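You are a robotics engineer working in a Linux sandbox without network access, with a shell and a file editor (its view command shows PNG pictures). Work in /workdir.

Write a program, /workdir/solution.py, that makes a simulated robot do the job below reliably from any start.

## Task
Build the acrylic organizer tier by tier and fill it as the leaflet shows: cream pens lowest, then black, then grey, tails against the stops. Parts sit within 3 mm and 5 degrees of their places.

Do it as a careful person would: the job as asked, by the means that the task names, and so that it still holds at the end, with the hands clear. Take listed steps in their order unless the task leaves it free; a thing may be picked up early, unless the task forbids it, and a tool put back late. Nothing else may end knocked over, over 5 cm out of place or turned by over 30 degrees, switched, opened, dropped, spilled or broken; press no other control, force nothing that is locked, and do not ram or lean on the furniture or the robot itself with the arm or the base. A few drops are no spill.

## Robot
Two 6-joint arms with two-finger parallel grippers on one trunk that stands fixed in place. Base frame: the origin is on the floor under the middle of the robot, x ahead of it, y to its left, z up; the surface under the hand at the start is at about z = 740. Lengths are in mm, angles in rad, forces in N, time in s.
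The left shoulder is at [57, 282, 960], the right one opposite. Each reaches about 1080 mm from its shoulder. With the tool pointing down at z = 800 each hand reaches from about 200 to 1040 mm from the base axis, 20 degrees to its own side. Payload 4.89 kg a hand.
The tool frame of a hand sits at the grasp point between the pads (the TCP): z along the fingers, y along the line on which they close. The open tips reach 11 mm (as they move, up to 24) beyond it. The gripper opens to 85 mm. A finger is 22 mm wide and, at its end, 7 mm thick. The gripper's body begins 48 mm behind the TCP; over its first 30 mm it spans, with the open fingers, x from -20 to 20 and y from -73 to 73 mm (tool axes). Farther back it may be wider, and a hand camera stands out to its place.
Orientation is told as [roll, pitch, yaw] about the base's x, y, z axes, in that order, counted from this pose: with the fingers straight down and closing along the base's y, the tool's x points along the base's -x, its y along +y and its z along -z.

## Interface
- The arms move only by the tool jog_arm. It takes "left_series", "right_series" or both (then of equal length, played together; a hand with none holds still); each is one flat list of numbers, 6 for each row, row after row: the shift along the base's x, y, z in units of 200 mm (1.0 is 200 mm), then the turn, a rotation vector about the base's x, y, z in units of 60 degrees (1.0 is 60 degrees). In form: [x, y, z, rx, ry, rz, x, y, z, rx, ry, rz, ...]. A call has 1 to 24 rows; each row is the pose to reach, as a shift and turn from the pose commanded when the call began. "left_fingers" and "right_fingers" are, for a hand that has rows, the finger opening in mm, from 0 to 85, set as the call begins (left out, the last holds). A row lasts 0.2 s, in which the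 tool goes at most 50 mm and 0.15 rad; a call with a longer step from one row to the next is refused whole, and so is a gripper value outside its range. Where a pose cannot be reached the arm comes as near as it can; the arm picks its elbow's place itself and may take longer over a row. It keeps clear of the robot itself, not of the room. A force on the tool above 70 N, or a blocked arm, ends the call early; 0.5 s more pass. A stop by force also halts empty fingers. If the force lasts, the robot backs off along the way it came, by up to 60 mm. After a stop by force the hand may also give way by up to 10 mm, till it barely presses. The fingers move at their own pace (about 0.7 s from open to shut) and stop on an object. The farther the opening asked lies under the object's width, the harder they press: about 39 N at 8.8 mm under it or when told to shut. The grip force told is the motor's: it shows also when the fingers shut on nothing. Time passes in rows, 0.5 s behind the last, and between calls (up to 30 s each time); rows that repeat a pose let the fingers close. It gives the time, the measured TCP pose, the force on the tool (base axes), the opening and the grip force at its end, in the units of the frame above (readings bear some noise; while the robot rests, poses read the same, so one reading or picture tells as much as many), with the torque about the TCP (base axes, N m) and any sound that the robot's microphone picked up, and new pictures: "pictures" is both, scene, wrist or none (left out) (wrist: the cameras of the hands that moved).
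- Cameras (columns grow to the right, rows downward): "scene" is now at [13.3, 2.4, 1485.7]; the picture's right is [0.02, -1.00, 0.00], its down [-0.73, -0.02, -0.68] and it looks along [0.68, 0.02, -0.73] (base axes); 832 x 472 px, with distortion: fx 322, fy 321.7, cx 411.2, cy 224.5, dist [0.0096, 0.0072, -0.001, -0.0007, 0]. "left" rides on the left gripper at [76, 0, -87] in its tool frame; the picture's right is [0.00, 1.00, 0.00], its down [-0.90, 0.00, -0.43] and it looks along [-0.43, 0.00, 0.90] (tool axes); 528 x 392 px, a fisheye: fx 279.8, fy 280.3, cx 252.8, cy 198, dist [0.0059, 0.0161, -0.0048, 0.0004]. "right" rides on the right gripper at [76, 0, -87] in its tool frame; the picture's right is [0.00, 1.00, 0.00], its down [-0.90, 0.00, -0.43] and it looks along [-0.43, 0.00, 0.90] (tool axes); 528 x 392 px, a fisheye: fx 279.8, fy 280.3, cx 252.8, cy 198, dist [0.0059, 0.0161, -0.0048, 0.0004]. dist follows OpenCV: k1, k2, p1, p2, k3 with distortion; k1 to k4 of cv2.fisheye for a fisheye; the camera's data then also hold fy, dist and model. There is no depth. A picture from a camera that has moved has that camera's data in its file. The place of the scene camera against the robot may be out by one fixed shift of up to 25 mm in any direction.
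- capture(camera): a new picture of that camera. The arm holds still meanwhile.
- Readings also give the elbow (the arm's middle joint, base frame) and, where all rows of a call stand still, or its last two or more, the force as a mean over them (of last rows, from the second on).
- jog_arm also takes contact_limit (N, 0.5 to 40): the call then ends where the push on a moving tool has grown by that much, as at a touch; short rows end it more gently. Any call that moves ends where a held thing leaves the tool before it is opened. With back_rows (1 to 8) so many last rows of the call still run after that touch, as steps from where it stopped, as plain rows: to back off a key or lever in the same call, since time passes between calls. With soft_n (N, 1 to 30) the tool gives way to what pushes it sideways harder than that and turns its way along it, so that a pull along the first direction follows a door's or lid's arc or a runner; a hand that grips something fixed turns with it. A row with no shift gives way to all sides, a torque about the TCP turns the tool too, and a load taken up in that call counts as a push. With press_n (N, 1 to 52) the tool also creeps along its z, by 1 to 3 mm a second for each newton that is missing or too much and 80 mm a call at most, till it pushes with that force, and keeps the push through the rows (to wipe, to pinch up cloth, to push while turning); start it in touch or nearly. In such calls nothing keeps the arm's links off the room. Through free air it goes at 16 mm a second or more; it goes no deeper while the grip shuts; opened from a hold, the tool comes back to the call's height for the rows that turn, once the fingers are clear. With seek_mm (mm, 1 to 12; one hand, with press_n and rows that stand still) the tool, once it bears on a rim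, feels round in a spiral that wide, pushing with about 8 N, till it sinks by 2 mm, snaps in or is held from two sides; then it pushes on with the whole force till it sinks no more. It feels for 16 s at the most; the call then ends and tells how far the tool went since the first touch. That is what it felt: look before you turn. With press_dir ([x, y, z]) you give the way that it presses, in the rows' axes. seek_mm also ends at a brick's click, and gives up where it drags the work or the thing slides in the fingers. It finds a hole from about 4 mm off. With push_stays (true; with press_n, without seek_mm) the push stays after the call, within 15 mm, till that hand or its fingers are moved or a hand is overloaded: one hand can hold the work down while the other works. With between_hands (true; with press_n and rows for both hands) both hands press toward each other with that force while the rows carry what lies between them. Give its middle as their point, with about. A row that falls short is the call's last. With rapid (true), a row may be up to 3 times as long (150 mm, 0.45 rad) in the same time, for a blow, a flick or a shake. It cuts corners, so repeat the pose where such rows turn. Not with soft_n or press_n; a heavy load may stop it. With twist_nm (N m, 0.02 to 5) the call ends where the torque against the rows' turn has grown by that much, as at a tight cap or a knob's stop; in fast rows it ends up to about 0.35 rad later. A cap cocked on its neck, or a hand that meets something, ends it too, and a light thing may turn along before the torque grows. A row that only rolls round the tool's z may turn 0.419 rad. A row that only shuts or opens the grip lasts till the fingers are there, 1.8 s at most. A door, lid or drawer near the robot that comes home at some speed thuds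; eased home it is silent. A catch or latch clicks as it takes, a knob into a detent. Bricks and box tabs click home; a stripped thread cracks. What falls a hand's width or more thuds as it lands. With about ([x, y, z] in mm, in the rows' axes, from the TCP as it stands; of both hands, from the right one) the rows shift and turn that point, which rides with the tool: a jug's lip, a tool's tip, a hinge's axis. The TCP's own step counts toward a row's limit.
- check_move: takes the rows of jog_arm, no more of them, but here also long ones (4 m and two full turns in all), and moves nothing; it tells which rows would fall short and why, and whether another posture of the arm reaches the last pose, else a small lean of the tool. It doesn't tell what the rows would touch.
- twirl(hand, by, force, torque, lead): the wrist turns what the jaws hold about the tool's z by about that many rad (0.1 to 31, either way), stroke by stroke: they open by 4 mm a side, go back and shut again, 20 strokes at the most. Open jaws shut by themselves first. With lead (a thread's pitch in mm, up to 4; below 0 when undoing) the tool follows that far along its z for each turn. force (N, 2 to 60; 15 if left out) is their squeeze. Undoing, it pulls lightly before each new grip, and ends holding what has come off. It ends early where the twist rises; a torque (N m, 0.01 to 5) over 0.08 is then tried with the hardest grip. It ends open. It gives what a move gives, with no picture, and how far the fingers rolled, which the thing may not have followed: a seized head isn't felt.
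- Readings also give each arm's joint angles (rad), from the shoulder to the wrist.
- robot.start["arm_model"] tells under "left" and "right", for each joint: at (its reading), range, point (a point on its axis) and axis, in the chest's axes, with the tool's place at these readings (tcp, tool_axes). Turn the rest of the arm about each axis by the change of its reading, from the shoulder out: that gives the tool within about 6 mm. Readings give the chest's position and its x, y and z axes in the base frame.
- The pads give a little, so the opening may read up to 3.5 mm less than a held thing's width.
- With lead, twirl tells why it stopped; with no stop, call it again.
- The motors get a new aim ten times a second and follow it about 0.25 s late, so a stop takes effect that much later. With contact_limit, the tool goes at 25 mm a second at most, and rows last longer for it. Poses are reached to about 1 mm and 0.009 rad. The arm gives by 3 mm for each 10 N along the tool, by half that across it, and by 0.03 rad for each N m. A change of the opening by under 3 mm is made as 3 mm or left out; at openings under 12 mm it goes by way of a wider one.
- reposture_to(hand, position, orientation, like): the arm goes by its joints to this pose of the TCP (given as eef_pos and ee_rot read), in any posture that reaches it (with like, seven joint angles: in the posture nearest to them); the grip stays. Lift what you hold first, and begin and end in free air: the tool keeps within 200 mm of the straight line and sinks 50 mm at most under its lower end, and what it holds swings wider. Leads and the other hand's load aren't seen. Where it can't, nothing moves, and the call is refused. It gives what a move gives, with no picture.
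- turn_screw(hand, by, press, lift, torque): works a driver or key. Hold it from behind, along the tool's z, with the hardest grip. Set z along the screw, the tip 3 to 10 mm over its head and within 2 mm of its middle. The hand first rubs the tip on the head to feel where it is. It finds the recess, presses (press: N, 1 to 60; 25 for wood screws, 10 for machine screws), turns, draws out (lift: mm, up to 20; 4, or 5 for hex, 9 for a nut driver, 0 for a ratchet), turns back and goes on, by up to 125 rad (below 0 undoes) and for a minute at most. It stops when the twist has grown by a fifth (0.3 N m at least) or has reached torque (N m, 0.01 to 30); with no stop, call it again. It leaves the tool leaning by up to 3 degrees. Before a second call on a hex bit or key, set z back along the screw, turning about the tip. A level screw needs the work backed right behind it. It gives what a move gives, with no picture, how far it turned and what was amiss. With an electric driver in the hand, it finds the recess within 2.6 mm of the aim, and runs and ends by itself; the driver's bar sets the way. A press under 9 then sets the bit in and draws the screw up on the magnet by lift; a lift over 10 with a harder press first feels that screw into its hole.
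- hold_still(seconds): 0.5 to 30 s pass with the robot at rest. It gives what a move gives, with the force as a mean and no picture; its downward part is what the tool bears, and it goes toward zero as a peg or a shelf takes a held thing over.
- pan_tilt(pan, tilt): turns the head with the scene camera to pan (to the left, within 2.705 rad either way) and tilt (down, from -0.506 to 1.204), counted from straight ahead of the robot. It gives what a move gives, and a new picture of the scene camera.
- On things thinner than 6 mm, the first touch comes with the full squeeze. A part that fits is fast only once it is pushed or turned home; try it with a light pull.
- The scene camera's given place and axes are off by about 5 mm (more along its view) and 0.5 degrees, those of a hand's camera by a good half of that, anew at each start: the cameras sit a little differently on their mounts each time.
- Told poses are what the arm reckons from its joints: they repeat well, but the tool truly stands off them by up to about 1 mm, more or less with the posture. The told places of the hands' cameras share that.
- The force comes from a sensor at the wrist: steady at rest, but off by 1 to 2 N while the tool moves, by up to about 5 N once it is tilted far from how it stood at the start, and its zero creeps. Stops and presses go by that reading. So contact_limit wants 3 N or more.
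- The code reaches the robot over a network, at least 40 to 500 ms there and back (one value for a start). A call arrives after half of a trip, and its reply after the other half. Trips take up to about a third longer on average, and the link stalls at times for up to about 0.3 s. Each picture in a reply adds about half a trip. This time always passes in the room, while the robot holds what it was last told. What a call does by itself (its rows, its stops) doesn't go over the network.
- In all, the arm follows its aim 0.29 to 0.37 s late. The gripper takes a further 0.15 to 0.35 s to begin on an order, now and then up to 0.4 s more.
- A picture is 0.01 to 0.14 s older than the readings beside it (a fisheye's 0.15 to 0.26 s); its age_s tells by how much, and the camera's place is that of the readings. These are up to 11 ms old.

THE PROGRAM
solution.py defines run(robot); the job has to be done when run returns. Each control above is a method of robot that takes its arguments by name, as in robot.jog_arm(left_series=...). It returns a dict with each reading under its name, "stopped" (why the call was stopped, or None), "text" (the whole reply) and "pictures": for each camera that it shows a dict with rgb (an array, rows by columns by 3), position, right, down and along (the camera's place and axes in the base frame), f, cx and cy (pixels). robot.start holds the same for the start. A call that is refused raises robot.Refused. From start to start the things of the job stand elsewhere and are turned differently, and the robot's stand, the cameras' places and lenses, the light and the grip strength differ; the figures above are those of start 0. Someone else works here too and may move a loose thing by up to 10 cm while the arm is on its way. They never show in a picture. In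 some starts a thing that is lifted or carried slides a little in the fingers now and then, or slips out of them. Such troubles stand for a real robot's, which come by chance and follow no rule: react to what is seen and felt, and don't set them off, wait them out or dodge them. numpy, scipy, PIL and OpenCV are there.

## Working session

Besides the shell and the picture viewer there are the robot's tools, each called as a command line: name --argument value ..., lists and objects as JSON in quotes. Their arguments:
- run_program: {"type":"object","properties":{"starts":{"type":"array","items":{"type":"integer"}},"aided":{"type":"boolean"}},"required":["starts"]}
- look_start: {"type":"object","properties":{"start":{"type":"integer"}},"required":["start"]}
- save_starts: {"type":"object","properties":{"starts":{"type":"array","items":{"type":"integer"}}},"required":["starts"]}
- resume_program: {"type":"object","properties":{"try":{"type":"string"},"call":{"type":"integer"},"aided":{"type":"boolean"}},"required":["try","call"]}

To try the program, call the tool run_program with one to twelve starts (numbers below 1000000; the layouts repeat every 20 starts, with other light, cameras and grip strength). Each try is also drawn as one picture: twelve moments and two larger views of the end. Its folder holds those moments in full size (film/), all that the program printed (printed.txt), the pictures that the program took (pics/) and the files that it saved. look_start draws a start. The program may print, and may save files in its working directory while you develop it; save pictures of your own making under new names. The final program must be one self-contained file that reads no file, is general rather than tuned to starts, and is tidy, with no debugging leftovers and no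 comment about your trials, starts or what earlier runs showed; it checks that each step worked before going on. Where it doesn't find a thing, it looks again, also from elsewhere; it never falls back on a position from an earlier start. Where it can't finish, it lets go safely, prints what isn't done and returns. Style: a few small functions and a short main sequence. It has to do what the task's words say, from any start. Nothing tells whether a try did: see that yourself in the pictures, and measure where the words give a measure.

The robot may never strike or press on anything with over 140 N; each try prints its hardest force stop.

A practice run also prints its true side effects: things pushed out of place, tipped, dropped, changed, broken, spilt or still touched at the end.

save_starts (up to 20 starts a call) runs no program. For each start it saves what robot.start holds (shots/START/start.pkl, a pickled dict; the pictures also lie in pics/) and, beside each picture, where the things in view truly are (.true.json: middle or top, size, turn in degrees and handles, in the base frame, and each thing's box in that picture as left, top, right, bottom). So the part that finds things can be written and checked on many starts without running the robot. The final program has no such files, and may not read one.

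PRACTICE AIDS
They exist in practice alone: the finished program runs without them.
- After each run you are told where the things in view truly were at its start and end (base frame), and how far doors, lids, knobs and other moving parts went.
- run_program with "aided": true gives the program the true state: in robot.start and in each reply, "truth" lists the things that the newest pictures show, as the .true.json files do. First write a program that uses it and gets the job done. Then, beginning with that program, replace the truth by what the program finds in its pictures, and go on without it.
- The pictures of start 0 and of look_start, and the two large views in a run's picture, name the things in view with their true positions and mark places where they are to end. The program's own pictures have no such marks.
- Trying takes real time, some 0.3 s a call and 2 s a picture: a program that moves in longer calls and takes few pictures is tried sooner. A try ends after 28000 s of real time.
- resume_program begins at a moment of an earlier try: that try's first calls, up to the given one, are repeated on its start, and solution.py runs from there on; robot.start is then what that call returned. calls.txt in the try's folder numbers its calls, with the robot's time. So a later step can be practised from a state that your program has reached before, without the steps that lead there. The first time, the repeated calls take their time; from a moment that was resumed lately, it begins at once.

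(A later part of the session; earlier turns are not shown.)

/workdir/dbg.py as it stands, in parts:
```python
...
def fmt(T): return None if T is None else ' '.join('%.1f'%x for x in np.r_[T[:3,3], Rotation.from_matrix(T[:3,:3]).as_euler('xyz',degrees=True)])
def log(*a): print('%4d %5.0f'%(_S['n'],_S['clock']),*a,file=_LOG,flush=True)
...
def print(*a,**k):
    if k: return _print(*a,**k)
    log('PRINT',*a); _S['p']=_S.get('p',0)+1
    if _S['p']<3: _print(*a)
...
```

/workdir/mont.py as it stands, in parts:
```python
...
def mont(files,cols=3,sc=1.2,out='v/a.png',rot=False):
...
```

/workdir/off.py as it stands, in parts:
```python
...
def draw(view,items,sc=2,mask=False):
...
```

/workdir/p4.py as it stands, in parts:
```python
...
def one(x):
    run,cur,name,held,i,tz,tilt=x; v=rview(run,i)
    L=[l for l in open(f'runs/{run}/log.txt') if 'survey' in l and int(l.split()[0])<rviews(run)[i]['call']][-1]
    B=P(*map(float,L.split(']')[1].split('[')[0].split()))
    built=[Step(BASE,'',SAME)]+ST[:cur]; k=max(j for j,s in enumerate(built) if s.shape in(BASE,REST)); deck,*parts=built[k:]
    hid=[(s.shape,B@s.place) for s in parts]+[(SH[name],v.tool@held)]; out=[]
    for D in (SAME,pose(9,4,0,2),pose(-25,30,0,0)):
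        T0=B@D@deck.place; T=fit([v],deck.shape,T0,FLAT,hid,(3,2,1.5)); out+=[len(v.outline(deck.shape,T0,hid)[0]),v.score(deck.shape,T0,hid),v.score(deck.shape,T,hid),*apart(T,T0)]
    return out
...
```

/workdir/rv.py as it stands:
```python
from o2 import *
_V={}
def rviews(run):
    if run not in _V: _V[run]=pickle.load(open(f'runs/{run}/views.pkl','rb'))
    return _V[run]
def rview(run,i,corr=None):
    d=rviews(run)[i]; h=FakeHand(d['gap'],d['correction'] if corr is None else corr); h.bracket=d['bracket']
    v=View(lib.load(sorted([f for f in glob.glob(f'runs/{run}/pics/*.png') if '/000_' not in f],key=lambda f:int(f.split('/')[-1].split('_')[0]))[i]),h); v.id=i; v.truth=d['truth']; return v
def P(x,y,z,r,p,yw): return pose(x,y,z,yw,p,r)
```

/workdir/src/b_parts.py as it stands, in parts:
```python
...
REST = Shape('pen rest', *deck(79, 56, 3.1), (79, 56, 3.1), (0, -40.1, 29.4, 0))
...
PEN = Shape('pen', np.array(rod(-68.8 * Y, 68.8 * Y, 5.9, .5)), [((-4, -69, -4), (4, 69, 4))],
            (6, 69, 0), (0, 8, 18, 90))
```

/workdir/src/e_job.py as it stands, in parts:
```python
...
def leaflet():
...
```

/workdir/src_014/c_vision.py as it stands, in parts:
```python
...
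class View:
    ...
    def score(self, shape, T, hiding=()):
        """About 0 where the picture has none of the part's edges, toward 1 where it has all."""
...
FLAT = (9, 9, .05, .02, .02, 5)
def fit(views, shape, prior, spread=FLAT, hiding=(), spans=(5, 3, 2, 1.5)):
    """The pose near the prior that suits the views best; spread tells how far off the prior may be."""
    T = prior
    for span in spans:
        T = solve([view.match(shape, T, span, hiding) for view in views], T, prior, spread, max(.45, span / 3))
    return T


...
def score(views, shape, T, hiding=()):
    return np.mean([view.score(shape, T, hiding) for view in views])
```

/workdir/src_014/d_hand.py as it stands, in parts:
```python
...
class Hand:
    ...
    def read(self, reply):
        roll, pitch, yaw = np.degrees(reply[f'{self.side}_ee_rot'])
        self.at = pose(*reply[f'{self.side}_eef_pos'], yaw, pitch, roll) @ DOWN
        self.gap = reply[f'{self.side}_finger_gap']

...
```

run_program --starts '[526,2015,3010,3004,2303,3005]' --aided true

```text
start 526: the program ran to its end; ended at 1743 s after 743 calls; force stops 0; side effects: none; picture: runs/015_start526/film.png
truly, at the start (base frame, mm): organizer base middle [568.0, 161.0, 760.0], turned -90.0 degrees; sign pen middle [498.0, -148.0, 756.0], turned 90.0 degrees; sign pen middle [654.0, -63.0, 756.0], turned -90.0 degrees; sign pen middle [655.0, -203.0, 756.0], turned 90.0 degrees; sign pen middle [498.0, -92.0, 756.0], turned 90.0 degrees; acrylic riser middle [527.0, 367.0, 769.0], turned -90.0 degrees; acrylic riser middle [663.0, 367.0, 769.0], turned -90.0 degrees; acrylic pen rest middle [527.0, 475.0, 757.0], turned -90.0 degrees; technical pen middle [498.0, -64.0, 756.0], turned 90.0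 degrees; technical pen middle [654.0, -119.0, 756.0], turned 90.0 degrees; technical pen middle [499.0, -176.0, 756.0], turned -90.0 degrees; technical pen middle [655.0, -175.0, 756.0], turned 90.0 degrees; acrylic riser middle [527.0, 331.0, 769.0], turned -90.0 degrees; acrylic riser middle [663.0, 331.0, 769.0], turned -90.0 degrees; acrylic pen rest middle [663.0, 475.0, 757.0], turned -90.0 degrees; calligraphy pen middle [498.0, -120.0, 756.0], turned 90.0 degrees
truly, at the end (base frame, mm): organizer base middle [512.0, 143.0, 760.0], turned -90.0 degrees; sign pen middle [493.0, 130.0, 776.0], turned 91.0 degrees; sign pen middle [492.0, 156.0, 777.0], turned 90.0 degrees; sign pen middle [493.0, 103.0, 776.0], turned 90.0 degrees; sign pen middle [493.0, 182.0, 776.0], turned 89.0 degrees; acrylic riser middle [512.0, 73.0, 783.0], turned 90.0 degrees; acrylic riser middle [511.0, 73.0, 825.0], turned 90.0 degrees; acrylic pen rest middle [511.0, 142.0, 809.0], turned -90.0 degrees; technical pen middle [492.0, 181.0, 818.0], turned 88.0 degrees; technical pen middle [492.0, 155.0, 818.0], turned 90.0 degrees; technical pen middle [492.0, 129.0, 818.0], turned 89.0 degrees; technical pen middle [493.0, 103.0, 818.0], turned 90.0 degrees; acrylic riser middle [511.0, 213.0, 783.0], turned -90.0 degrees; acrylic riser middle [511.0, 213.0, 825.0], turned -90.0 degrees; acrylic pen rest middle [511.0, 143.0, 851.0], turned -90.0 degrees; calligraphy pen middle [493.0, 182.0, 860.0], turned 90.0 degrees

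start 2015: the program ran to its end; ended at 1023 s after 587 calls; force stops 0; side effects: none; picture: runs/015_start2015/film.png
truly, at the start (base frame, mm): organizer base middle [620.0, -52.0, 760.0], turned 175.0 degrees; sign pen middle [472.0, -302.0, 756.0], turned 90.0 degrees; sign pen middle [628.0, -217.0, 756.0], turned -90.0 degrees; sign pen middle [629.0, -357.0, 756.0], turned 90.0 degrees; sign pen middle [472.0, -246.0, 756.0], turned 90.0 degrees; acrylic riser middle [467.0, 220.0, 769.0], turned -93.0 degrees; acrylic riser middle [602.0, 214.0, 769.0], turned -93.0 degrees; acrylic pen rest middle [472.0, 328.0, 757.0], turned -93.0 degrees; technical pen middle [472.0, -218.0, 756.0], turned 90.0 degrees; technical pen middle [628.0, -273.0, 756.0], turned 90.0 degrees; technical pen middle [473.0, -330.0, 756.0], turned -90.0 degrees; technical pen middle [628.0, -329.0, 756.0], turned 90.0 degrees; acrylic riser middle [465.0, 184.0, 769.0], turned -93.0 degrees; acrylic riser middle [601.0, 178.0, 769.0], turned -93.0 degrees; acrylic pen rest middle [608.0, 321.0, 757.0], turned -93.0 degrees; calligraphy pen middle [472.0, -274.0, 756.0], turned 90.0 degrees
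truly, at the end (base frame, mm): organizer base middle [621.0, -52.0, 760.0], turned 175.0 degrees; sign pen middle [610.0, -31.0, 776.0], turned -5.0 degrees; sign pen middle [662.0, -34.0, 777.0], turned -5.0 degrees; sign pen middle [584.0, -27.0, 777.0], turned -6.0 degrees; sign pen middle [636.0, -34.0, 776.0], turned -5.0 degrees; acrylic riser middle [552.0, -46.0, 825.0], turned -5.0 degrees; acrylic riser middle [552.0, -46.0, 783.0], turned -5.0 degrees; acrylic pen rest middle [622.0, -53.0, 851.0], turned 175.0 degrees; technical pen middle [662.0, -37.0, 818.0], turned -5.0 degrees; technical pen middle [637.0, -35.0, 818.0], turned -3.0 degrees; technical pen middle [586.0, -27.0, 819.0], turned -4.0 degrees; technical pen middle [611.0, -32.0, 818.0], turned -6.0 degrees; acrylic riser middle [692.0, -59.0, 825.0], turned -5.0 degrees; acrylic riser middle [691.0, -58.0, 783.0], turned -5.0 degrees; acrylic pen rest middle [622.0, -52.0, 809.0], turned 175.0 degrees; calligraphy pen middle [637.0, -35.0, 860.0], turned -7.0 degrees

start 3010: the program ran to its end; ended at 830 s after 431 calls; force stops 0; side effects: none; picture: runs/015_start3010/film.png
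truly, at the start (base frame, mm): organizer base middle [479.0, 64.0, 760.0], turned 7.0 degrees; sign pen middle [470.0, -282.0, 756.0], turned 92.0 degrees; sign pen middle [623.0, -193.0, 756.0], turned -88.0 degrees; sign pen middle [627.0, -333.0, 756.0], turned 92.0 degrees; sign pen middle [468.0, -226.0, 756.0], turned 92.0 degrees; acrylic riser middle [464.0, 281.0, 769.0], turned -97.0 degrees; acrylic riser middle [599.0, 264.0, 769.0], turned -97.0 degrees; acrylic pen rest middle [477.0, 389.0, 757.0], turned -97.0 degrees; technical pen middle [467.0, -198.0, 756.0], turned 92.0 degrees; technical pen middle [624.0, -249.0, 756.0], turned 92.0 degrees; technical pen middle [471.0, -310.0, 756.0], turned -88.0 degrees; technical pen middle [626.0, -305.0, 756.0], turned 92.0 degrees; acrylic riser middle [459.0, 246.0, 769.0], turned -97.0 degrees; acrylic riser middle [594.0, 229.0, 769.0], turned -97.0 degrees; acrylic pen rest middle [612.0, 371.0, 757.0], turned -97.0 degrees; calligraphy pen middle [469.0, -254.0, 756.0], turned 92.0 degrees
truly, at the end (base frame, mm): organizer base middle [477.0, 64.0, 760.0], turned 7.0 degrees; sign pen middle [466.0, 44.0, 776.0], turned -171.0 degrees; sign pen middle [492.0, 46.0, 776.0], turned -172.0 degrees; sign pen middle [518.0, 49.0, 776.0], turned -173.0 degrees; sign pen middle [441.0, 40.0, 776.0], turned -172.0 degrees; acrylic riser middle [464.0, 281.0, 769.0], turned -97.0 degrees; acrylic riser middle [578.0, 237.0, 750.0], turned 71.0 degrees; acrylic pen rest middle [477.0, 389.0, 757.0], turned -97.0 degrees; technical pen middle [442.0, 40.0, 818.0], turned -175.0 degrees; technical pen middle [467.0, 44.0, 818.0], turned -169.0 degrees; technical pen middle [493.0, 46.0, 818.0], turned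 -171.0 degrees; technical pen middle [519.0, 51.0, 818.0], turned -175.0 degrees; acrylic riser middle [407.0, 55.0, 783.0], turned -173.0 degrees; acrylic riser middle [547.0, 73.0, 783.0], turned -173.0 degrees; acrylic pen rest middle [477.0, 64.0, 809.0], turned 8.0 degrees; calligraphy pen middle [469.0, -254.0, 756.0], turned 92.0 degrees
Stopped: no loose black pen was found.
Not done: black pen at [-13. -20.  78.] on the base.

start 3004: the program ran to its end; ended at 1340 s after 707 calls; force stops 0; side effects: none; picture: runs/015_start3004/film.png
truly, at the start (base frame, mm): organizer base middle [463.0, -33.0, 760.0], turned -34.0 degrees; sign pen middle [405.0, -326.0, 756.0], turned 89.0 degrees; sign pen middle [562.0, -244.0, 756.0], turned -91.0 degrees; sign pen middle [561.0, -384.0, 756.0], turned 89.0 degrees; sign pen middle [406.0, -270.0, 756.0], turned 89.0 degrees; acrylic riser middle [427.0, 217.0, 769.0], turned -90.0 degrees; acrylic riser middle [563.0, 217.0, 769.0], turned -90.0 degrees; acrylic pen rest middle [427.0, 325.0, 757.0], turned -90.0 degrees; technical pen middle [406.0, -242.0, 756.0], turned 89.0 degrees; technical pen middle [562.0, -300.0, 756.0], turned 89.0 degrees; technical pen middle [405.0, -354.0, 756.0], turned -91.0 degrees; technical pen middle [561.0, -356.0, 756.0], turned 89.0 degrees; acrylic riser middle [427.0, 181.0, 769.0], turned -90.0 degrees; acrylic riser middle [563.0, 181.0, 769.0], turned -90.0 degrees; acrylic pen rest middle [563.0, 325.0, 757.0], turned -90.0 degrees; calligraphy pen middle [406.0, -298.0, 756.0], turned 89.0 degrees
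truly, at the end (base frame, mm): organizer base middle [460.0, -32.0, 760.0], turned -34.0 degrees; sign pen middle [460.0, -55.0, 776.0], turned 148.0 degrees; sign pen middle [439.0, -41.0, 776.0], turned 150.0 degrees; sign pen middle [482.0, -69.0, 776.0], turned 146.0 degrees; sign pen middle [418.0, -26.0, 776.0], turned 148.0 degrees; acrylic riser middle [518.0, -71.0, 783.0], turned 146.0 degrees; acrylic riser middle [518.0, -71.0, 825.0], turned 146.0 degrees; acrylic pen rest middle [460.0, -31.0, 809.0], turned -34.0 degrees; technical pen middle [439.0, -40.0, 818.0], turned 151.0 degrees; technical pen middle [417.0, -25.0, 818.0], turned 146.0 degrees; technical pen middle [482.0, -69.0, 818.0], turned 144.0 degrees; technical pen middle [460.0, -54.0, 818.0], turned 145.0 degrees; acrylic riser middle [402.0, 8.0, 783.0], turned 146.0 degrees; acrylic riser middle [402.0, 8.0, 825.0], turned 146.0 degrees; acrylic pen rest middle [459.0, -31.0, 851.0], turned -34.0 degrees; calligraphy pen middle [439.0, -40.0, 860.0], turned 148.0 degrees

start 2303: the program ran to its end; ended at 1203 s after 590 calls; force stops 0; side effects: none; picture: runs/015_start2303/film.png
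truly, at the start (base frame, mm): organizer base middle [476.0, 123.0, 760.0], turned -76.0 degrees; sign pen middle [452.0, -169.0, 756.0], turned 86.0 degrees; sign pen middle [613.0, -96.0, 756.0], turned -94.0 degrees; sign pen middle [603.0, -236.0, 756.0], turned 86.0 degrees; sign pen middle [456.0, -113.0, 756.0], turned 86.0 degrees; acrylic riser middle [456.0, 377.0, 769.0], turned -95.0 degrees; acrylic riser middle [591.0, 364.0, 769.0], turned -95.0 degrees; acrylic pen rest middle [465.0, 484.0, 757.0], turned -95.0 degrees; technical pen middle [458.0, -85.0, 756.0], turned 86.0 degrees; technical pen middle [609.0, -152.0, 756.0], turned 86.0 degrees; technical pen middle [450.0, -197.0, 756.0], turned -94.0 degrees; technical pen middle [605.0, -208.0, 756.0], turned 86.0 degrees; acrylic riser middle [452.0, 341.0, 769.0], turned -95.0 degrees; acrylic riser middle [588.0, 329.0, 769.0], turned -95.0 degrees; acrylic pen rest middle [601.0, 472.0, 757.0], turned -95.0 degrees; calligraphy pen middle [454.0, -141.0, 756.0], turned 86.0 degrees
truly, at the end (base frame, mm): organizer base middle [476.0, 123.0, 760.0], turned -76.0 degrees; sign pen middle [459.0, 106.0, 777.0], turned 104.0 degrees; sign pen middle [455.0, 132.0, 776.0], turned 104.0 degrees; sign pen middle [466.0, 80.0, 776.0], turned 104.0 degrees; sign pen middle [448.0, 157.0, 776.0], turned 104.0 degrees; acrylic riser middle [458.0, 191.0, 825.0], turned 104.0 degrees; acrylic riser middle [493.0, 55.0, 825.0], turned 104.0 degrees; acrylic pen rest middle [476.0, 123.0, 851.0], turned -76.0 degrees; technical pen middle [448.0, 157.0, 818.0], turned 105.0 degrees; technical pen middle [454.0, 132.0, 818.0], turned 106.0 degrees; technical pen middle [459.0, 106.0, 819.0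], turned 105.0 degrees; technical pen middle [466.0, 81.0, 818.0], turned 104.0 degrees; acrylic riser middle [458.0, 191.0, 783.0], turned 104.0 degrees; acrylic riser middle [493.0, 55.0, 783.0], turned 104.0 degrees; acrylic pen rest middle [476.0, 123.0, 809.0], turned -76.0 degrees; calligraphy pen middle [447.0, 157.0, 860.0], turned 107.0 degrees

start 3005: the program ran to its end; ended at 1000 s after 568 calls; force stops 0; side effects: none; picture: runs/015_start3005/film.png
truly, at the start (base frame, mm): organizer base middle [666.0, 118.0, 760.0], turned -5.0 degrees; sign pen middle [511.0, -175.0, 756.0], turned 89.0 degrees; sign pen middle [669.0, -94.0, 756.0], turned -91.0 degrees; sign pen middle [666.0, -234.0, 756.0], turned 89.0 degrees; sign pen middle [512.0, -119.0, 756.0], turned 89.0 degrees; acrylic riser middle [542.0, 360.0, 769.0], turned -87.0 degrees; acrylic riser middle [678.0, 367.0, 769.0], turned -87.0 degrees; acrylic pen rest middle [537.0, 467.0, 757.0], turned -87.0 degrees; technical pen middle [513.0, -91.0, 756.0], turned 89.0 degrees; technical pen middle [668.0, -150.0, 756.0], turned 89.0 degrees; technical pen middle [510.0, -203.0, 756.0], turned -91.0 degrees; technical pen middle [666.0, -206.0, 756.0], turned 89.0 degrees; acrylic riser middle [544.0, 324.0, 769.0], turned -87.0 degrees; acrylic riser middle [680.0, 331.0, 769.0], turned -87.0 degrees; acrylic pen rest middle [673.0, 474.0, 757.0], turned -87.0 degrees; calligraphy pen middle [512.0, -147.0, 756.0], turned 89.0 degrees
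truly, at the end (base frame, mm): organizer base middle [664.0, 118.0, 760.0], turned -5.0 degrees; sign pen middle [675.0, 99.0, 776.0], turned 176.0 degrees; sign pen middle [624.0, 100.0, 777.0], turned 178.0 degrees; sign pen middle [701.0, 95.0, 776.0], turned 174.0 degrees; sign pen middle [649.0, 101.0, 776.0], turned 176.0 degrees; acrylic riser middle [594.0, 125.0, 825.0], turned 174.0 degrees; acrylic riser middle [733.0, 112.0, 825.0], turned 174.0 degrees; acrylic pen rest middle [663.0, 119.0, 851.0], turned -6.0 degrees; technical pen middle [622.0, 104.0, 818.0], turned 175.0 degrees; technical pen middle [649.0, 102.0, 818.0], turned 175.0 degrees; technical pen middle [700.0, 94.0, 819.0], turned 175.0 degrees; technical pen middle [674.0, 99.0, 818.0], turned 180.0 degrees; acrylic riser middle [594.0, 125.0, 783.0], turned 175.0 degrees; acrylic riser middle [733.0, 112.0, 783.0], turned 175.0 degrees; acrylic pen rest middle [663.0, 119.0, 809.0], turned -5.0 degrees; calligraphy pen middle [648.0, 102.0, 860.0], turned 175.0 degrees
```

```bash
cd /workdir; python3 summ.py 015 | cut -c1-150; grep -h "hover.*rest" runs/015_*/log.txt | awk '{print $5}' | tr '\n' ' '; echo; for r in runs/015_*; do grep -A3 -E "hover.*rest" $r/log.txt | grep -E "seat|SEAT" | cut -c10-100; done
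```

```text
== 015_start2015 installs 20 [' 1023 END real 942']
     69 s1 slide pen px 0 true (-1.5, 2.4, -0.1) tilt 82
    152 s4 slide riser px 0 true (0.8, -0.1, -4.0) tilt 1
    159 s4 seat 0.8 -0.8 4.9 0.4 0.3 0.3 12.1 stops 2
    188 s5 seat 1.3 -0.5 -0.6 -0.3 0.1 0.4 12.1 stops 2
    383 s12 seat 1.8 -0.2 0.0 0.0 -0.1 0.4 12.1 stops 2
    577 s19 seat 0.7 0.4 -0.3 0.3 0.2 0.5 12.1 stops 2
   final off: [('tech', 37.0, -21.9, 79.0, -179.0, 82.0)]
== 015_start2303 installs 20 [' 1203 END real 999']
    158 s4 slide riser px 0 true (0.7, -0.1, -7.3) tilt 0
    409 s13 slide pen rest px 0 true (0.9, 0.7, -3.1) tilt 0
   final off: []
== 015_start3004 installs 21 [' 1340 END real 1129']
    215 s5 slide riser px 0 true (-0.1, -1.0, -22.8) tilt 1
    287 s5 !!!SEAT FAILED 2.5 -1.7 37.9 -0.3 -0.1 0.2 12.1 stops 18
    395 s8 slide pen px 0 true (0.5, 0.3, 3.1) tilt 82
    421 s9 slide pen px 0 true (0.4, 0.0, 2.5) tilt 82
   final off: []
== 015_start3005 installs 20 [' 1000 END real 940']
     95 s2 slide pen px 0 true (0.4, 2.2, 4.3) tilt 81
   final off: [('tech', -13.5, -17.2, 78.0, -180.0, 82.0), ('call', -14.5, -17.3, 120.0, -180.0, 82.0)]
== 015_start3010 installs 14 ['  830 END real 842']
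    152 s4 slide riser px 0 true (-0.2, -0.0, -5.7) tilt 0
    171 s4 seat -0.5 -1.1 6.8 0.1 -0.3 -0.2 11.9 stops 5
    327 s10 slide pen px 0 true (0.8, -1.1, 2.7) tilt 83
    356 s11 STOP !!!stopped in row 3 (left hand): the held thing left the tool; the commanded pose is now the measured one
    356 s11 !!!SEAT FAILED 215.5 183.2 60.3 0.4 0.1 75.2 0.0 stops 1
    360 s11 !!!SITS NOT 7 pen 0.8 2.1 -5.6 0.1 -0.0 0.1 [0.52, 0.54]
    360 s11 !!!SITS NOT 8 pen 0.6 2.0 -4.5 -1.5 -0.0 -0.3 [0.56, 0.81]
    360 s11 !!!SITS NOT 9 pen 1.6 0.1 -5.8 -0.1 0.0 0.1 [0.5, 0.39]
    360 s11 !!!SITS NOT 10 pen 3.0 2.1 -5.8 -0.4 -0.0 -0.8 [0.45, 0.67]
    429 s8 PRINT Stopped: no loose black pen was found.
   NOT DONE 12
   final off: [('rise', 121.3, 159.4, 10.0, 64.0, 90.0), ('call', -46.7, -314.7, 16.0, 85.0, 90.0), ('rest', 39.6, 322.6, 17.0, -104.0, 0.0), ('rise',
== 015_start526 installs 21 [' 1742 END real 1413']
    409 s11 slide riser px 0 true (0.2, 0.1, -19.6) tilt 5
    481 s11 !!!SEAT FAILED -3.6 2.2 38.5 0.4 -0.1 0.0 12.0 stops 18
    534 s12 slide riser px 0 true (1.1, 0.2, -4.3) tilt 0
   final off: []
0.6 0.51 0.56 0.41 0.56 0.32 0.62 0.43 0.64 0.6 0.33 
0   seat 0.5 0.4 0.5 0.5 0.2 0.1 12.1 stops 1
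7   seat 1.2 0.8 0.0 0.5 0.3 0.1 12.1 stops 1
2   seat 0.6 0.8 0.5 0.1 0.1 0.4 12.1 stops 1
5   seat 1.0 0.9 4.0 0.0 0.0 0.2 12.1 stops 1
3   seat 0.4 -0.3 0.5 -0.0 0.1 0.1 12.1 stops 1
9   seat 0.6 -0.2 3.0 0.2 0.0 0.3 12.1 stops 1
6   seat 0.1 -1.0 0.4 0.0 0.1 0.0 12.1 stops 1
3   seat 0.5 -0.5 0.4 -0.0 0.0 -0.4 12.1 stops 1
7   seat -0.3 -0.2 0.3 0.2 -0.2 0.2 11.9 stops 1
0   seat 0.5 0.7 0.7 -0.0 0.0 -0.4 12.0 stops 1
3   seat -0.2 1.1 2.6 0.2 0.1 0.0 12.0 stops 1
```

```bash
cd /workdir; awk '/STEP 6 /,0' runs/015_start3010/log.txt | cut -c1-150 | grep -v "loose.*\[\]" | head -90
```

```text
 203   386 STEP 6 acrylic pen rest real 408
 205   390   loose v 61 l  [(610, 371, 743, 0.51), (476, 391, 743, 0.4)]
 210   399   tri v [62, 63] 613.4 371.9 744.3 0.4 -0.1 -97.2 [0.7, 0.78]
 215   406   pick l 11.9 -0.4 40.1 29.1 -179.6 -0.0 -180.0
 219   412       TRUTH acrylic pen rest [478.0, 64.0, 837.0] 7.0 0
 219   412   inhand v 65 px 0 true [([-0.7, 0.5, 13.1], 0)]
 219   412   hover 346 0.64 pen rest
 221   417    STOP touch [482.5, 24.3, 825.4] 11.9 [-0.8, -0.6, 1.5]
 221   417   seat -0.3 -0.2 0.3 0.2 -0.2 0.2 11.9 stops 1
 226   422       TRUTH acrylic pen rest [478.0, 64.0, 809.0] 7.0 0
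 228   424   survey l v [66, 67] 478.2 65.0 740.0 0.0 -0.0 7.5 [0.76, 0.75]
 228   424   sits 6 pen rest -0.2 -0.1 0.6 -0.3 -0.1 0.0 [0.76, 0.76]
 228   424 STEP 7 black pen real 432
 230   426   loose v 68 l  [(468, -198, 755, 0.72), (471, -312, 755, 0.64), (629, -305, 755, 0.34)]
 235   439   survey r v [69, 70] 476.2 64.8 740.0 0.0 -0.0 7.4 [0.75, 0.74]
 240   448   tri v [71, 72] 465.2 -197.2 755.0 -0.5 0.0 -87.9 [0.79, 0.76]
 245   455   pick r 11.9 8.2 0.0 18.3 179.4 -0.0 -90.0
 249   460       TRUTH technical pen [441.0, 40.0, 847.0] -173.0 82
 249   460   inhand v 74 px 0 true [([1.0, -0.7, 0.6], 82)]
 249   460   hover 461 0.7 pen
 252   467   seat 0.1 0.5 0.6 0.1 0.2 0.2 11.6 stops 0
 257   473       TRUTH technical pen [441.0, 41.0, 818.0] -173.0 82
 259   474   survey r v [75, 76] 476.3 64.9 740.0 0.0 -0.0 7.5 [0.75, 0.77]
 259   474   sits 7 pen 0.1 1.4 0.1 -0.2 0.0 0.2 [0.81, 0.8]
 259   474 STEP 8 black pen real 467
 261   479   loose v 77 r  [(623, -250, 755, 0.64), (467, -311, 755, 0.77), (625, -305, 755, 0.6)]
 266   492   tri v [78, 79] 623.1 -248.1 756.2 -0.7 0.0 -88.1 [0.63, 0.75]
 271   499   pick r 11.9 8.2 -0.0 18.1 179.4 -0.0 -90.0
 275   505       TRUTH technical pen [467.0, 43.0, 846.0] -172.0 83
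 275   505   inhand v 81 px 0 true [([1.4, -0.0, -0.5], 83)]
 275   505   hover 410 0.69 pen
 278   512   seat 0.7 0.4 0.5 0.1 0.1 0.1 11.9 stops 0
 283   518       TRUTH technical pen [466.0, 44.0, 818.0] -172.0 82
 285   519   survey r v [82, 83] 475.4 64.7 740.1 0.0 -0.0 7.3 [0.67, 0.72]
 285   519   sits 8 pen -0.5 1.8 -0.1 -0.0 -0.0 -0.0 [0.78, 0.8]
 285   519 STEP 9 black pen real 504
 287   523   loose v 84 r  [(468, -311, 755, 0.77), (625, -303, 755, 0.59)]
 292   536   tri v [85, 86] 468.9 -311.3 755.6 0.3 0.0 91.6 [0.77, 0.76]
 297   543   pick r 11.9 -7.5 0.0 18.7 -179.9 -0.0 90.0
 301   548       TRUTH technical pen [492.0, 44.0, 848.0] -172.0 82
 301   548   inhand v 88 px 0 true [([1.9, -2.1, 1.3], 82)]
 301   548   hover 600 0.74 pen
 304   555   seat 0.2 1.1 -0.4 0.1 -0.1 0.1 11.6 stops 0
 309   561       TRUTH technical pen [492.0, 46.0, 818.0] -173.0 82
 311   562   survey r v [89, 90] 475.1 64.8 740.0 0.0 -0.0 7.4 [0.66, 0.68]
 311   562   sits 9 pen -0.0 0.8 -0.4 0.6 0.0 -0.4 [0.88, 0.86]
 311   562 STEP 10 black pen real 534
 313   566   loose v 91 r  [(623, -304, 755, 0.68)]
 318   579   tri v [92, 93] 625.4 -303.8 755.1 -0.2 -0.0 -87.9 [0.76, 0.78]
 323   586   pick r 11.9 8.1 0.0 18.6 179.6 0.0 -90.0
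 327   592       TRUTH technical pen [517.0, 50.0, 849.0] -173.0 83
 327   592   inhand v 95 px 0 true [([0.8, -1.1, 2.7], 83)]
 327   592   hover 372 0.44 pen
 330   598   seat 0.2 0.4 0.0 0.0 -0.1 -0.1 11.6 stops 0
 335   604       TRUTH technical pen [517.0, 51.0, 818.0] -175.0 82
 337   606   survey r v [96, 97] 474.7 64.3 740.0 0.0 -0.0 7.2 [0.58, 0.63]
 337   606   sits 10 pen 0.2 2.0 -0.7 0.4 0.0 -0.5 [0.78, 0.8]
 337   606 STEP 11 acrylic riser real 574
 341   614   loose v 98 l  [(599, 264, 743, 0.76), (464, 281, 743, 0.64)]
 345   622   survey l v [99, 100] 476.7 65.1 740.1 0.0 -0.0 7.3 [0.57, 0.52]
 350   632   tri v [101, 102] 598.5 265.0 744.9 0.4 0.2 82.8 [0.81, 0.84]
 355   639   pick l 11.9 0.3 0.0 34.6 -179.4 -0.2 90.0
 356   641    STOP !!!stopped in row 3 (left hand): the held thing left the tool; the commanded pose is now the measured one [598.0, 265.0, 895.1] 0.0
 356   641   !!!SEAT FAILED 215.5 183.2 60.3 0.4 0.1 75.2 0.0 stops 1
 358   643       TRUTH acrylic riser [578.0, 237.0, 750.0] 71.0 90
 360   645   survey l v [104, 105] 477.0 64.6 740.1 0.0 -0.0 7.2 [0.49, 0.56]
 360   645   !!!SITS NOT 7 pen 0.8 2.1 -5.6 0.1 -0.0 0.1 [0.52, 0.54]
 360   645   !!!SITS NOT 8 pen 0.6 2.0 -4.5 -1.5 -0.0 -0.3 [0.56, 0.81]
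 360   645   !!!SITS NOT 9 pen 1.6 0.1 -5.8 -0.1 0.0 0.1 [0.5, 0.39]
 360   645   !!!SITS NOT 10 pen 3.0 2.1 -5.8 -0.4 -0.0 -0.8 [0.45, 0.67]
 360   645 STEP 7 black pen real 612
 362   648   loose v 106 l astray [(440, 41, 818, 0.88), (491, 45, 818, 0.85), (517, 51, 818, 0.84), (466, 44, 818, 0.81)]
 367   668   survey r v [107, 108] 474.7 64.6 740.1 0.0 -0.0 7.2 [0.41, 0.39]
 371   677   tri v [109, 110] 438.5 41.1 816.9 -7.2 -0.0 7.0 [0.88, 0.78]
 378   690   pick r 11.9 8.4 0.0 16.7 172.9 0.0 -90.0
 381   692   inhand v 112 px 0 true [([1.5, -1.1, 1.5], 81)]
 381   692   hover 520 0.26 pen
 384   699   seat 0.8 -0.4 0.3 0.0 0.3 0.0 11.9 stops 0
 391   706   survey r v [113, 114] 476.1 64.7 740.1 0.0 -0.0 7.5 [0.51, 0.46]
 391   706   sits 7 pen 0.6 0.6 0.1 -0.3 0.0 0.1 [0.79, 0.81]
 391   706 STEP 8 black pen real 676
 429   823 PRINT Stopped: no loose black pen was found.
 430   830 PRINT Not done: black pen at [-13. -20.  78.] on the base.
 430   830 PRINT Not done: black pen at [ 13. -20.  78.] on the base.
 430   830 PRINT Not done: black pen at [ 39. -20.  78.] on the base.
 430   830 PRINT Not done: acrylic riser at [-70.   0.  60.] on the base.
 430   830 PRINT Not done: acrylic riser at [70.  0. 60.] on the base.
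 430   830 PRINT Not done: acrylic pen rest at [ 0.  0. 98.] on the base.
 430   830 PRINT Not done: grey pen at [-39. -20. 120.] on the base.
 430   830 PRINT Not done: grey pen at [-13. -20. 120.] on the base.
```

```bash
cd /workdir; grep -E "survey|STEP|BASE|TRUTH org" runs/015_start526/log.txt | cut -c1-110 | awk '/STEP/{s=$3" "$4;next}{print s,$0}' | head -40;  awk '/STEP 11 /,/STEP 12 /' runs/015_start526/log.txt | cut -c1-130 | head -50
```

```text
    3     6 BASE 568.4 159.7 740.0 0.0 0.0 -89.6
    9    28       TRUTH organizer base [514.0, 141.0, 760.0] -91.0 0
   34   308 BASE 514.9 141.0 740.0 0.0 0.0 -91.5
   63   450   survey l v [26, 27] 513.7 141.4 740.0 0.0 -0.0 -91.1 [0.82, 0.83]
STEP 0   89   510   survey r v [33, 34] 512.9 140.6 740.0 0.0 -0.0 -91.1 [0.85, 0.85]
STEP 0  113   550   survey r v [39, 40] 512.8 140.5 740.0 0.0 -0.0 -91.1 [0.84, 0.82]
STEP 1  140   604   survey r v [46, 47] 512.9 140.9 740.0 0.0 -0.0 -91.1 [0.78, 0.78]
STEP 2  167   657   survey r v [53, 54] 512.8 140.8 740.0 0.0 -0.0 -91.1 [0.75, 0.75]
STEP 3  193   708   survey r v [60, 61] 512.9 141.2 740.0 0.0 -0.0 -91.1 [0.68, 0.72]
STEP 4  201   728   survey l v [63, 64] 513.8 142.5 740.0 0.0 -0.0 -91.1 [0.67, 0.67]
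STEP 4  224   767   survey l v [69, 70] 513.6 142.4 740.0 0.0 -0.0 -91.1 [0.65, 0.64]
STEP 5  250   820   survey l v [76, 77] 513.7 142.5 740.0 0.0 -0.0 -91.3 [0.62, 0.61]
STEP 6  276   869   survey l v [83, 84] 514.3 141.9 740.0 0.0 -0.0 -91.7 [0.73, 0.72]
STEP 7  283   887   survey r v [86, 87] 513.2 140.7 740.0 0.0 -0.0 -91.8 [0.73, 0.72]
STEP 7  307   929   survey r v [92, 93] 513.1 140.7 740.0 0.0 -0.0 -91.8 [0.71, 0.73]
STEP 8  333   980   survey r v [99, 100] 513.2 141.4 740.1 0.0 -0.0 -91.7 [0.67, 0.7]
STEP 9  360  1034   survey r v [106, 107] 513.1 141.8 740.1 0.0 -0.0 -91.7 [0.68, 0.67]
STEP 10  387  1088   survey r v [113, 114] 513.1 142.0 740.1 0.0 -0.0 -91.6 [0.51, 0.59]
STEP 11  395  1107   survey l v [116, 117] 513.6 143.0 740.1 0.0 -0.0 -91.6 [0.54, 0.55]
STEP 11  492  1243   survey l v [140, 141] 510.6 142.9 740.1 0.0 -0.0 -89.7 [0.6, 0.56]
STEP 11  517  1291   survey l v [147, 148] 510.7 143.0 740.1 0.0 0.0 -89.8 [0.58, 0.5]
STEP 12  544  1343   survey l v [155, 156] 510.7 143.0 740.1 0.0 0.0 -89.7 [0.47, 0.57]
STEP 13  570  1393   survey l v [162, 163] 511.1 143.4 740.1 0.0 0.0 -89.7 [0.72, 0.72]
STEP 14  577  1412   survey r v [165, 166] 510.5 142.4 740.1 0.0 0.0 -89.8 [0.74, 0.75]
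STEP 14  601  1453   survey r v [171, 172] 510.4 142.3 740.1 0.0 -0.0 -89.7 [0.73, 0.72]
STEP 15  628  1512   survey r v [178, 179] 510.2 143.1 740.1 0.0 -0.0 -89.8 [0.63, 0.62]
STEP 16  655  1568   survey r v [185, 186] 510.4 143.0 740.1 0.0 -0.0 -89.8 [0.6, 0.67]
STEP 17  681  1621   survey r v [192, 193] 510.4 143.3 740.1 0.0 -0.0 -89.8 [0.58, 0.61]
STEP 18  689  1639   survey l v [195, 196] 511.1 144.3 740.1 0.0 -0.0 -89.8 [0.57, 0.58]
STEP 18  712  1680   survey l v [201, 202] 511.0 144.2 740.1 0.0 -0.0 -89.7 [0.53, 0.56]
STEP 19  740  1737   survey l v [209, 210] 511.1 143.7 740.2 0.0 -0.0 -89.8 [0.5, 0.55]
 387  1088 STEP 11 acrylic riser real 1102
 391  1097   loose v 115 l  [(662, 330, 744, 0.65), (662, 366, 744, 0.67)]
 395  1107   survey l v [116, 117] 513.6 143.0 740.1 0.0 -0.0 -91.6 [0.54, 0.55]
 400  1120   tri v [118, 119] 662.8 331.6 743.7 -0.1 -0.2 89.9 [0.8, 0.88]
 405  1128   pick l 12.0 0.4 0.0 34.5 -179.9 0.2 90.0
 409  1133       TRUTH acrylic riser [516.0, 213.0, 833.0] -92.0 5
 409  1133   inhand v 121 px 0 true [([0.2, 0.1, 4.9], 5)]
 409  1133   hover 449 0.38 riser
 411  1137    STOP touch [516.2, 211.9, 859.2] 12.0 [0.9, -0.2, 0.9]
 412  1137   slide 19.75 z 859.2
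 415  1142    STOP touch [513.7, 211.1, 866.3] 12.0 [0.4, 0.3, 0.1]
 416  1142       TRUTH acrylic riser [514.0, 211.0, 837.0] -91.0 6
 416  1142   slide 19.75 z 866.3
 420  1148   slide 19.75 z 859.5
 424  1153   slide 19.75 z 859.3
 428  1158   slide 19.75 z 858.9
 432  1163   slide 19.75 z 859.3
 436  1168       TRUTH acrylic riser [512.0, 213.0, 783.0] -90.0 1
 436  1168       TRUTH acrylic riser [514.0, 212.0, 830.0] -91.0 5
 436  1168   slide 19.75 z 859.1
 440  1173       TRUTH acrylic pen rest [511.0, 143.0, 809.0] -90.0 0
 440  1173   slide 19.75 z 865.9
 444  1178   slide 19.75 z 865.5
 448  1183   slide 19.75 z 865.3
 452  1188       TRUTH acrylic riser [518.0, 213.0, 836.0] -92.0 5
 452  1188   slide 19.75 z 865.2
 456  1194   slide 19.75 z 865.3
 460  1199   slide 19.75 z 864.2
 464  1204       TRUTH acrylic riser [515.0, 215.0, 836.0] -91.0 5
 464  1204   slide 19.75 z 865.7
 468  1210   slide 19.75 z 859.5
 472  1215   slide 19.75 z 858.7
 476  1220       TRUTH sign pen [493.0, 182.0, 776.0] 89.0 82
 476  1220   slide 19.75 z 859.5
 480  1224   slide 19.75 z 866.0
 481  1226   !!!SEAT FAILED -3.6 2.2 38.5 0.4 -0.1 0.0 12.0 stops 18
 487  1237   set_down 662.8 331.6 743.7 -0.1 -0.2 89.9
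 492  1243   survey l v [140, 141] 510.6 142.9 740.1 0.0 -0.0 -89.7 [0.6, 0.56]
 492  1243   sits 10 pen 0.5 1.8 -0.3 0.0 -0.0 -0.2 [0.85, 0.74]
 492  1243 STEP 11 acrylic riser real 1176
 494  1246   loose v 142 l  [(661, 332, 744, 0.77), (662, 367, 744, 0.69)]
 499  1262   tri v [143, 144] 661.3 332.3 743.8 -0.0 -0.1 90.2 [0.77, 0.88]
 504  1270   pick l 12.0 0.0 0.0 34.0 -179.8 0.1 90.0
 508  1276       TRUTH acrylic riser [511.0, 213.0, 853.0] -90.0 0
 508  1276   inhand v 146 px 0 true [([-0.3, -0.6, 24.9], 0)]
 508  1276   hover 427 0.38 riser
 510  1282    STOP touch [510.2, 212.7, 833.8] 12.0 [0.1, 0.4, 0.8]
 510  1282   seat -0.3 -0.2 -0.4 -0.1 -0.1 -0.2 12.0 stops 1
 515  1289       TRUTH acrylic riser [511.0, 213.0, 825.0] -90.0 0
 517  1291   survey l v [147, 148] 510.7 143.0 740.1 0.0 0.0 -89.8 [0.58, 0.5]
```

```bash
cd /workdir; cat > q1.py <<'E'
from rv import *
run='015_start3010'
B=P(477.0,64.6,740.1,0,0,7.2); st=leaflet()
ims=[]
for i in (104,105):
    v=rview(run,i)
    ims.append(draw(v,[(PEN,B@s.place,'') for s in st[7:11]],sc=2)[60:700,150:950])
mont(ims,2,1)
E
python3 q1.py
```

```text
(no output)
```

View /workdir/v/a.png

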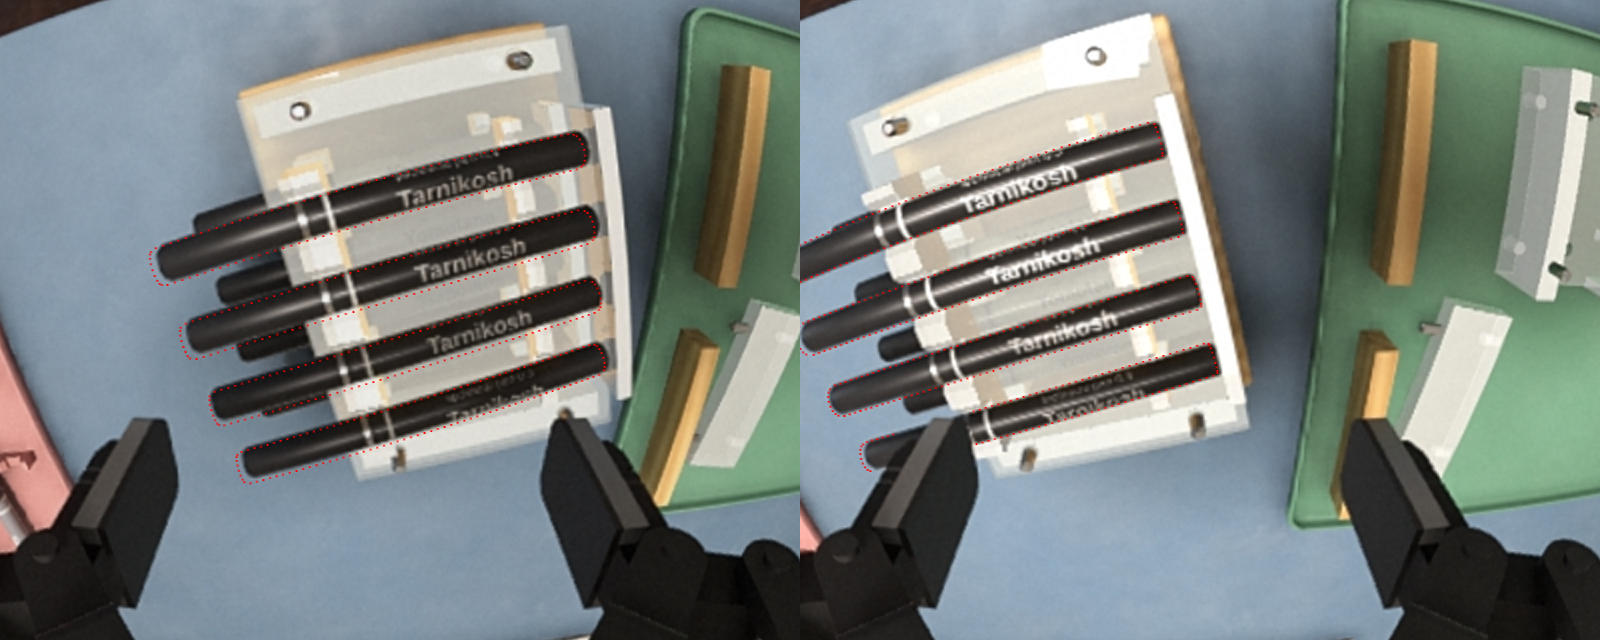

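```bash
cd /workdir; sed -n 354,362p runs/015_start3010/calls.txt | cut -c1-260; ls runs/015_start3010/pics | sed -n 1,6p; python3 - <<'E'
from rv import *
run='015_start3010'
for i in (99,100,104,105):
    v=rview(run,i); print(i,fmt(v.tool),{k:v.picture[k] for k in v.picture if k in('age_s',)})
B=P(477.0,64.6,740.1,0,0,7.2); st=leaflet()
for i in (99,100,104,105):
    v=rview(run,i); T=fit([v],REST,B@st[6].place,FLAT,[(PEN,B@s.place) for s in st[7:11]],(7,5,3,2,1.5)); print(i,fmt(T),v.score(REST,T,[(PEN,B@s.place) for s in st[7:11]]))
E
```

```text
354 637.6 s capture
355 639.4 s jog_arm
356 640.8 s jog_arm
357 643.4 s jog_arm
358 643.5 s capture
359 645.1 s jog_arm
360 645.2 s capture
361 647.5 s jog_arm
362 647.6 s capture
000_left.json
000_left.png
000_right.json
000_right.png
000_scene.json
000_scene.png
99 [484.5, 29.6, 895.17, -179.99, -0.06, 179.92] {'age_s': 0.219}
100 [484.97, 99.16, 896.24, -179.96, -0.08, 179.92] {'age_s': 0.188}
104 [481.94, 28.78, 896.02, 179.93, -0.09, 172.59] {'age_s': 0.208}
105 [491.47, 99.04, 895.96, 179.97, -0.07, 172.61] {'age_s': 0.197}
99 [476.67, 65.25, 796.12, -0.0, -0.0, 7.32] 0.570049284272024
100 [476.71, 64.58, 796.12, -0.0, -0.0, 7.28] 0.5500578820843791
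104 [475.88, 64.88, 796.11, 0.0, 0.0, 7.28] 0.5660692045320583
105 [477.1, 64.41, 796.11, -0.0, -0.0, 7.28] 0.5714212129426807
```

```bash
cd /workdir; cat > q2.py <<'E'
from rv import *
import re
ims=[]
for run,ids in (('014_start3010',(66,112)),('015_start3010',(106,)),('011_start526',None),('013_start2015',None)):
    L=open(f'runs/{run}/log.txt').read()
    if ids is None:
        k=L.index('left the tool'); ids=[int(x) for x in re.findall(r'loose v (\d+)',L[k:])[:1]]
        print(run,ids,re.findall(r'TRUTH.*',L[k:])[:4])
    for i in ids:
        v=rview(run,i); ims.append(draw(v,[],sc=1))
mont(ims,3,1)
E
python3 q2.py
```

```text
011_start526 [139] ['TRUTH acrylic riser [567.0, 223.0, 826.0] -90.0 17', 'TRUTH acrylic pen rest [585.0, 282.0, 808.0] -86.0 43', 'TRUTH technical pen [549.0, 147.0, 819.0] 90.0 82']
013_start2015 [123] ['TRUTH acrylic pen rest [619.0, -75.0, 861.0] 175.0 10']
```

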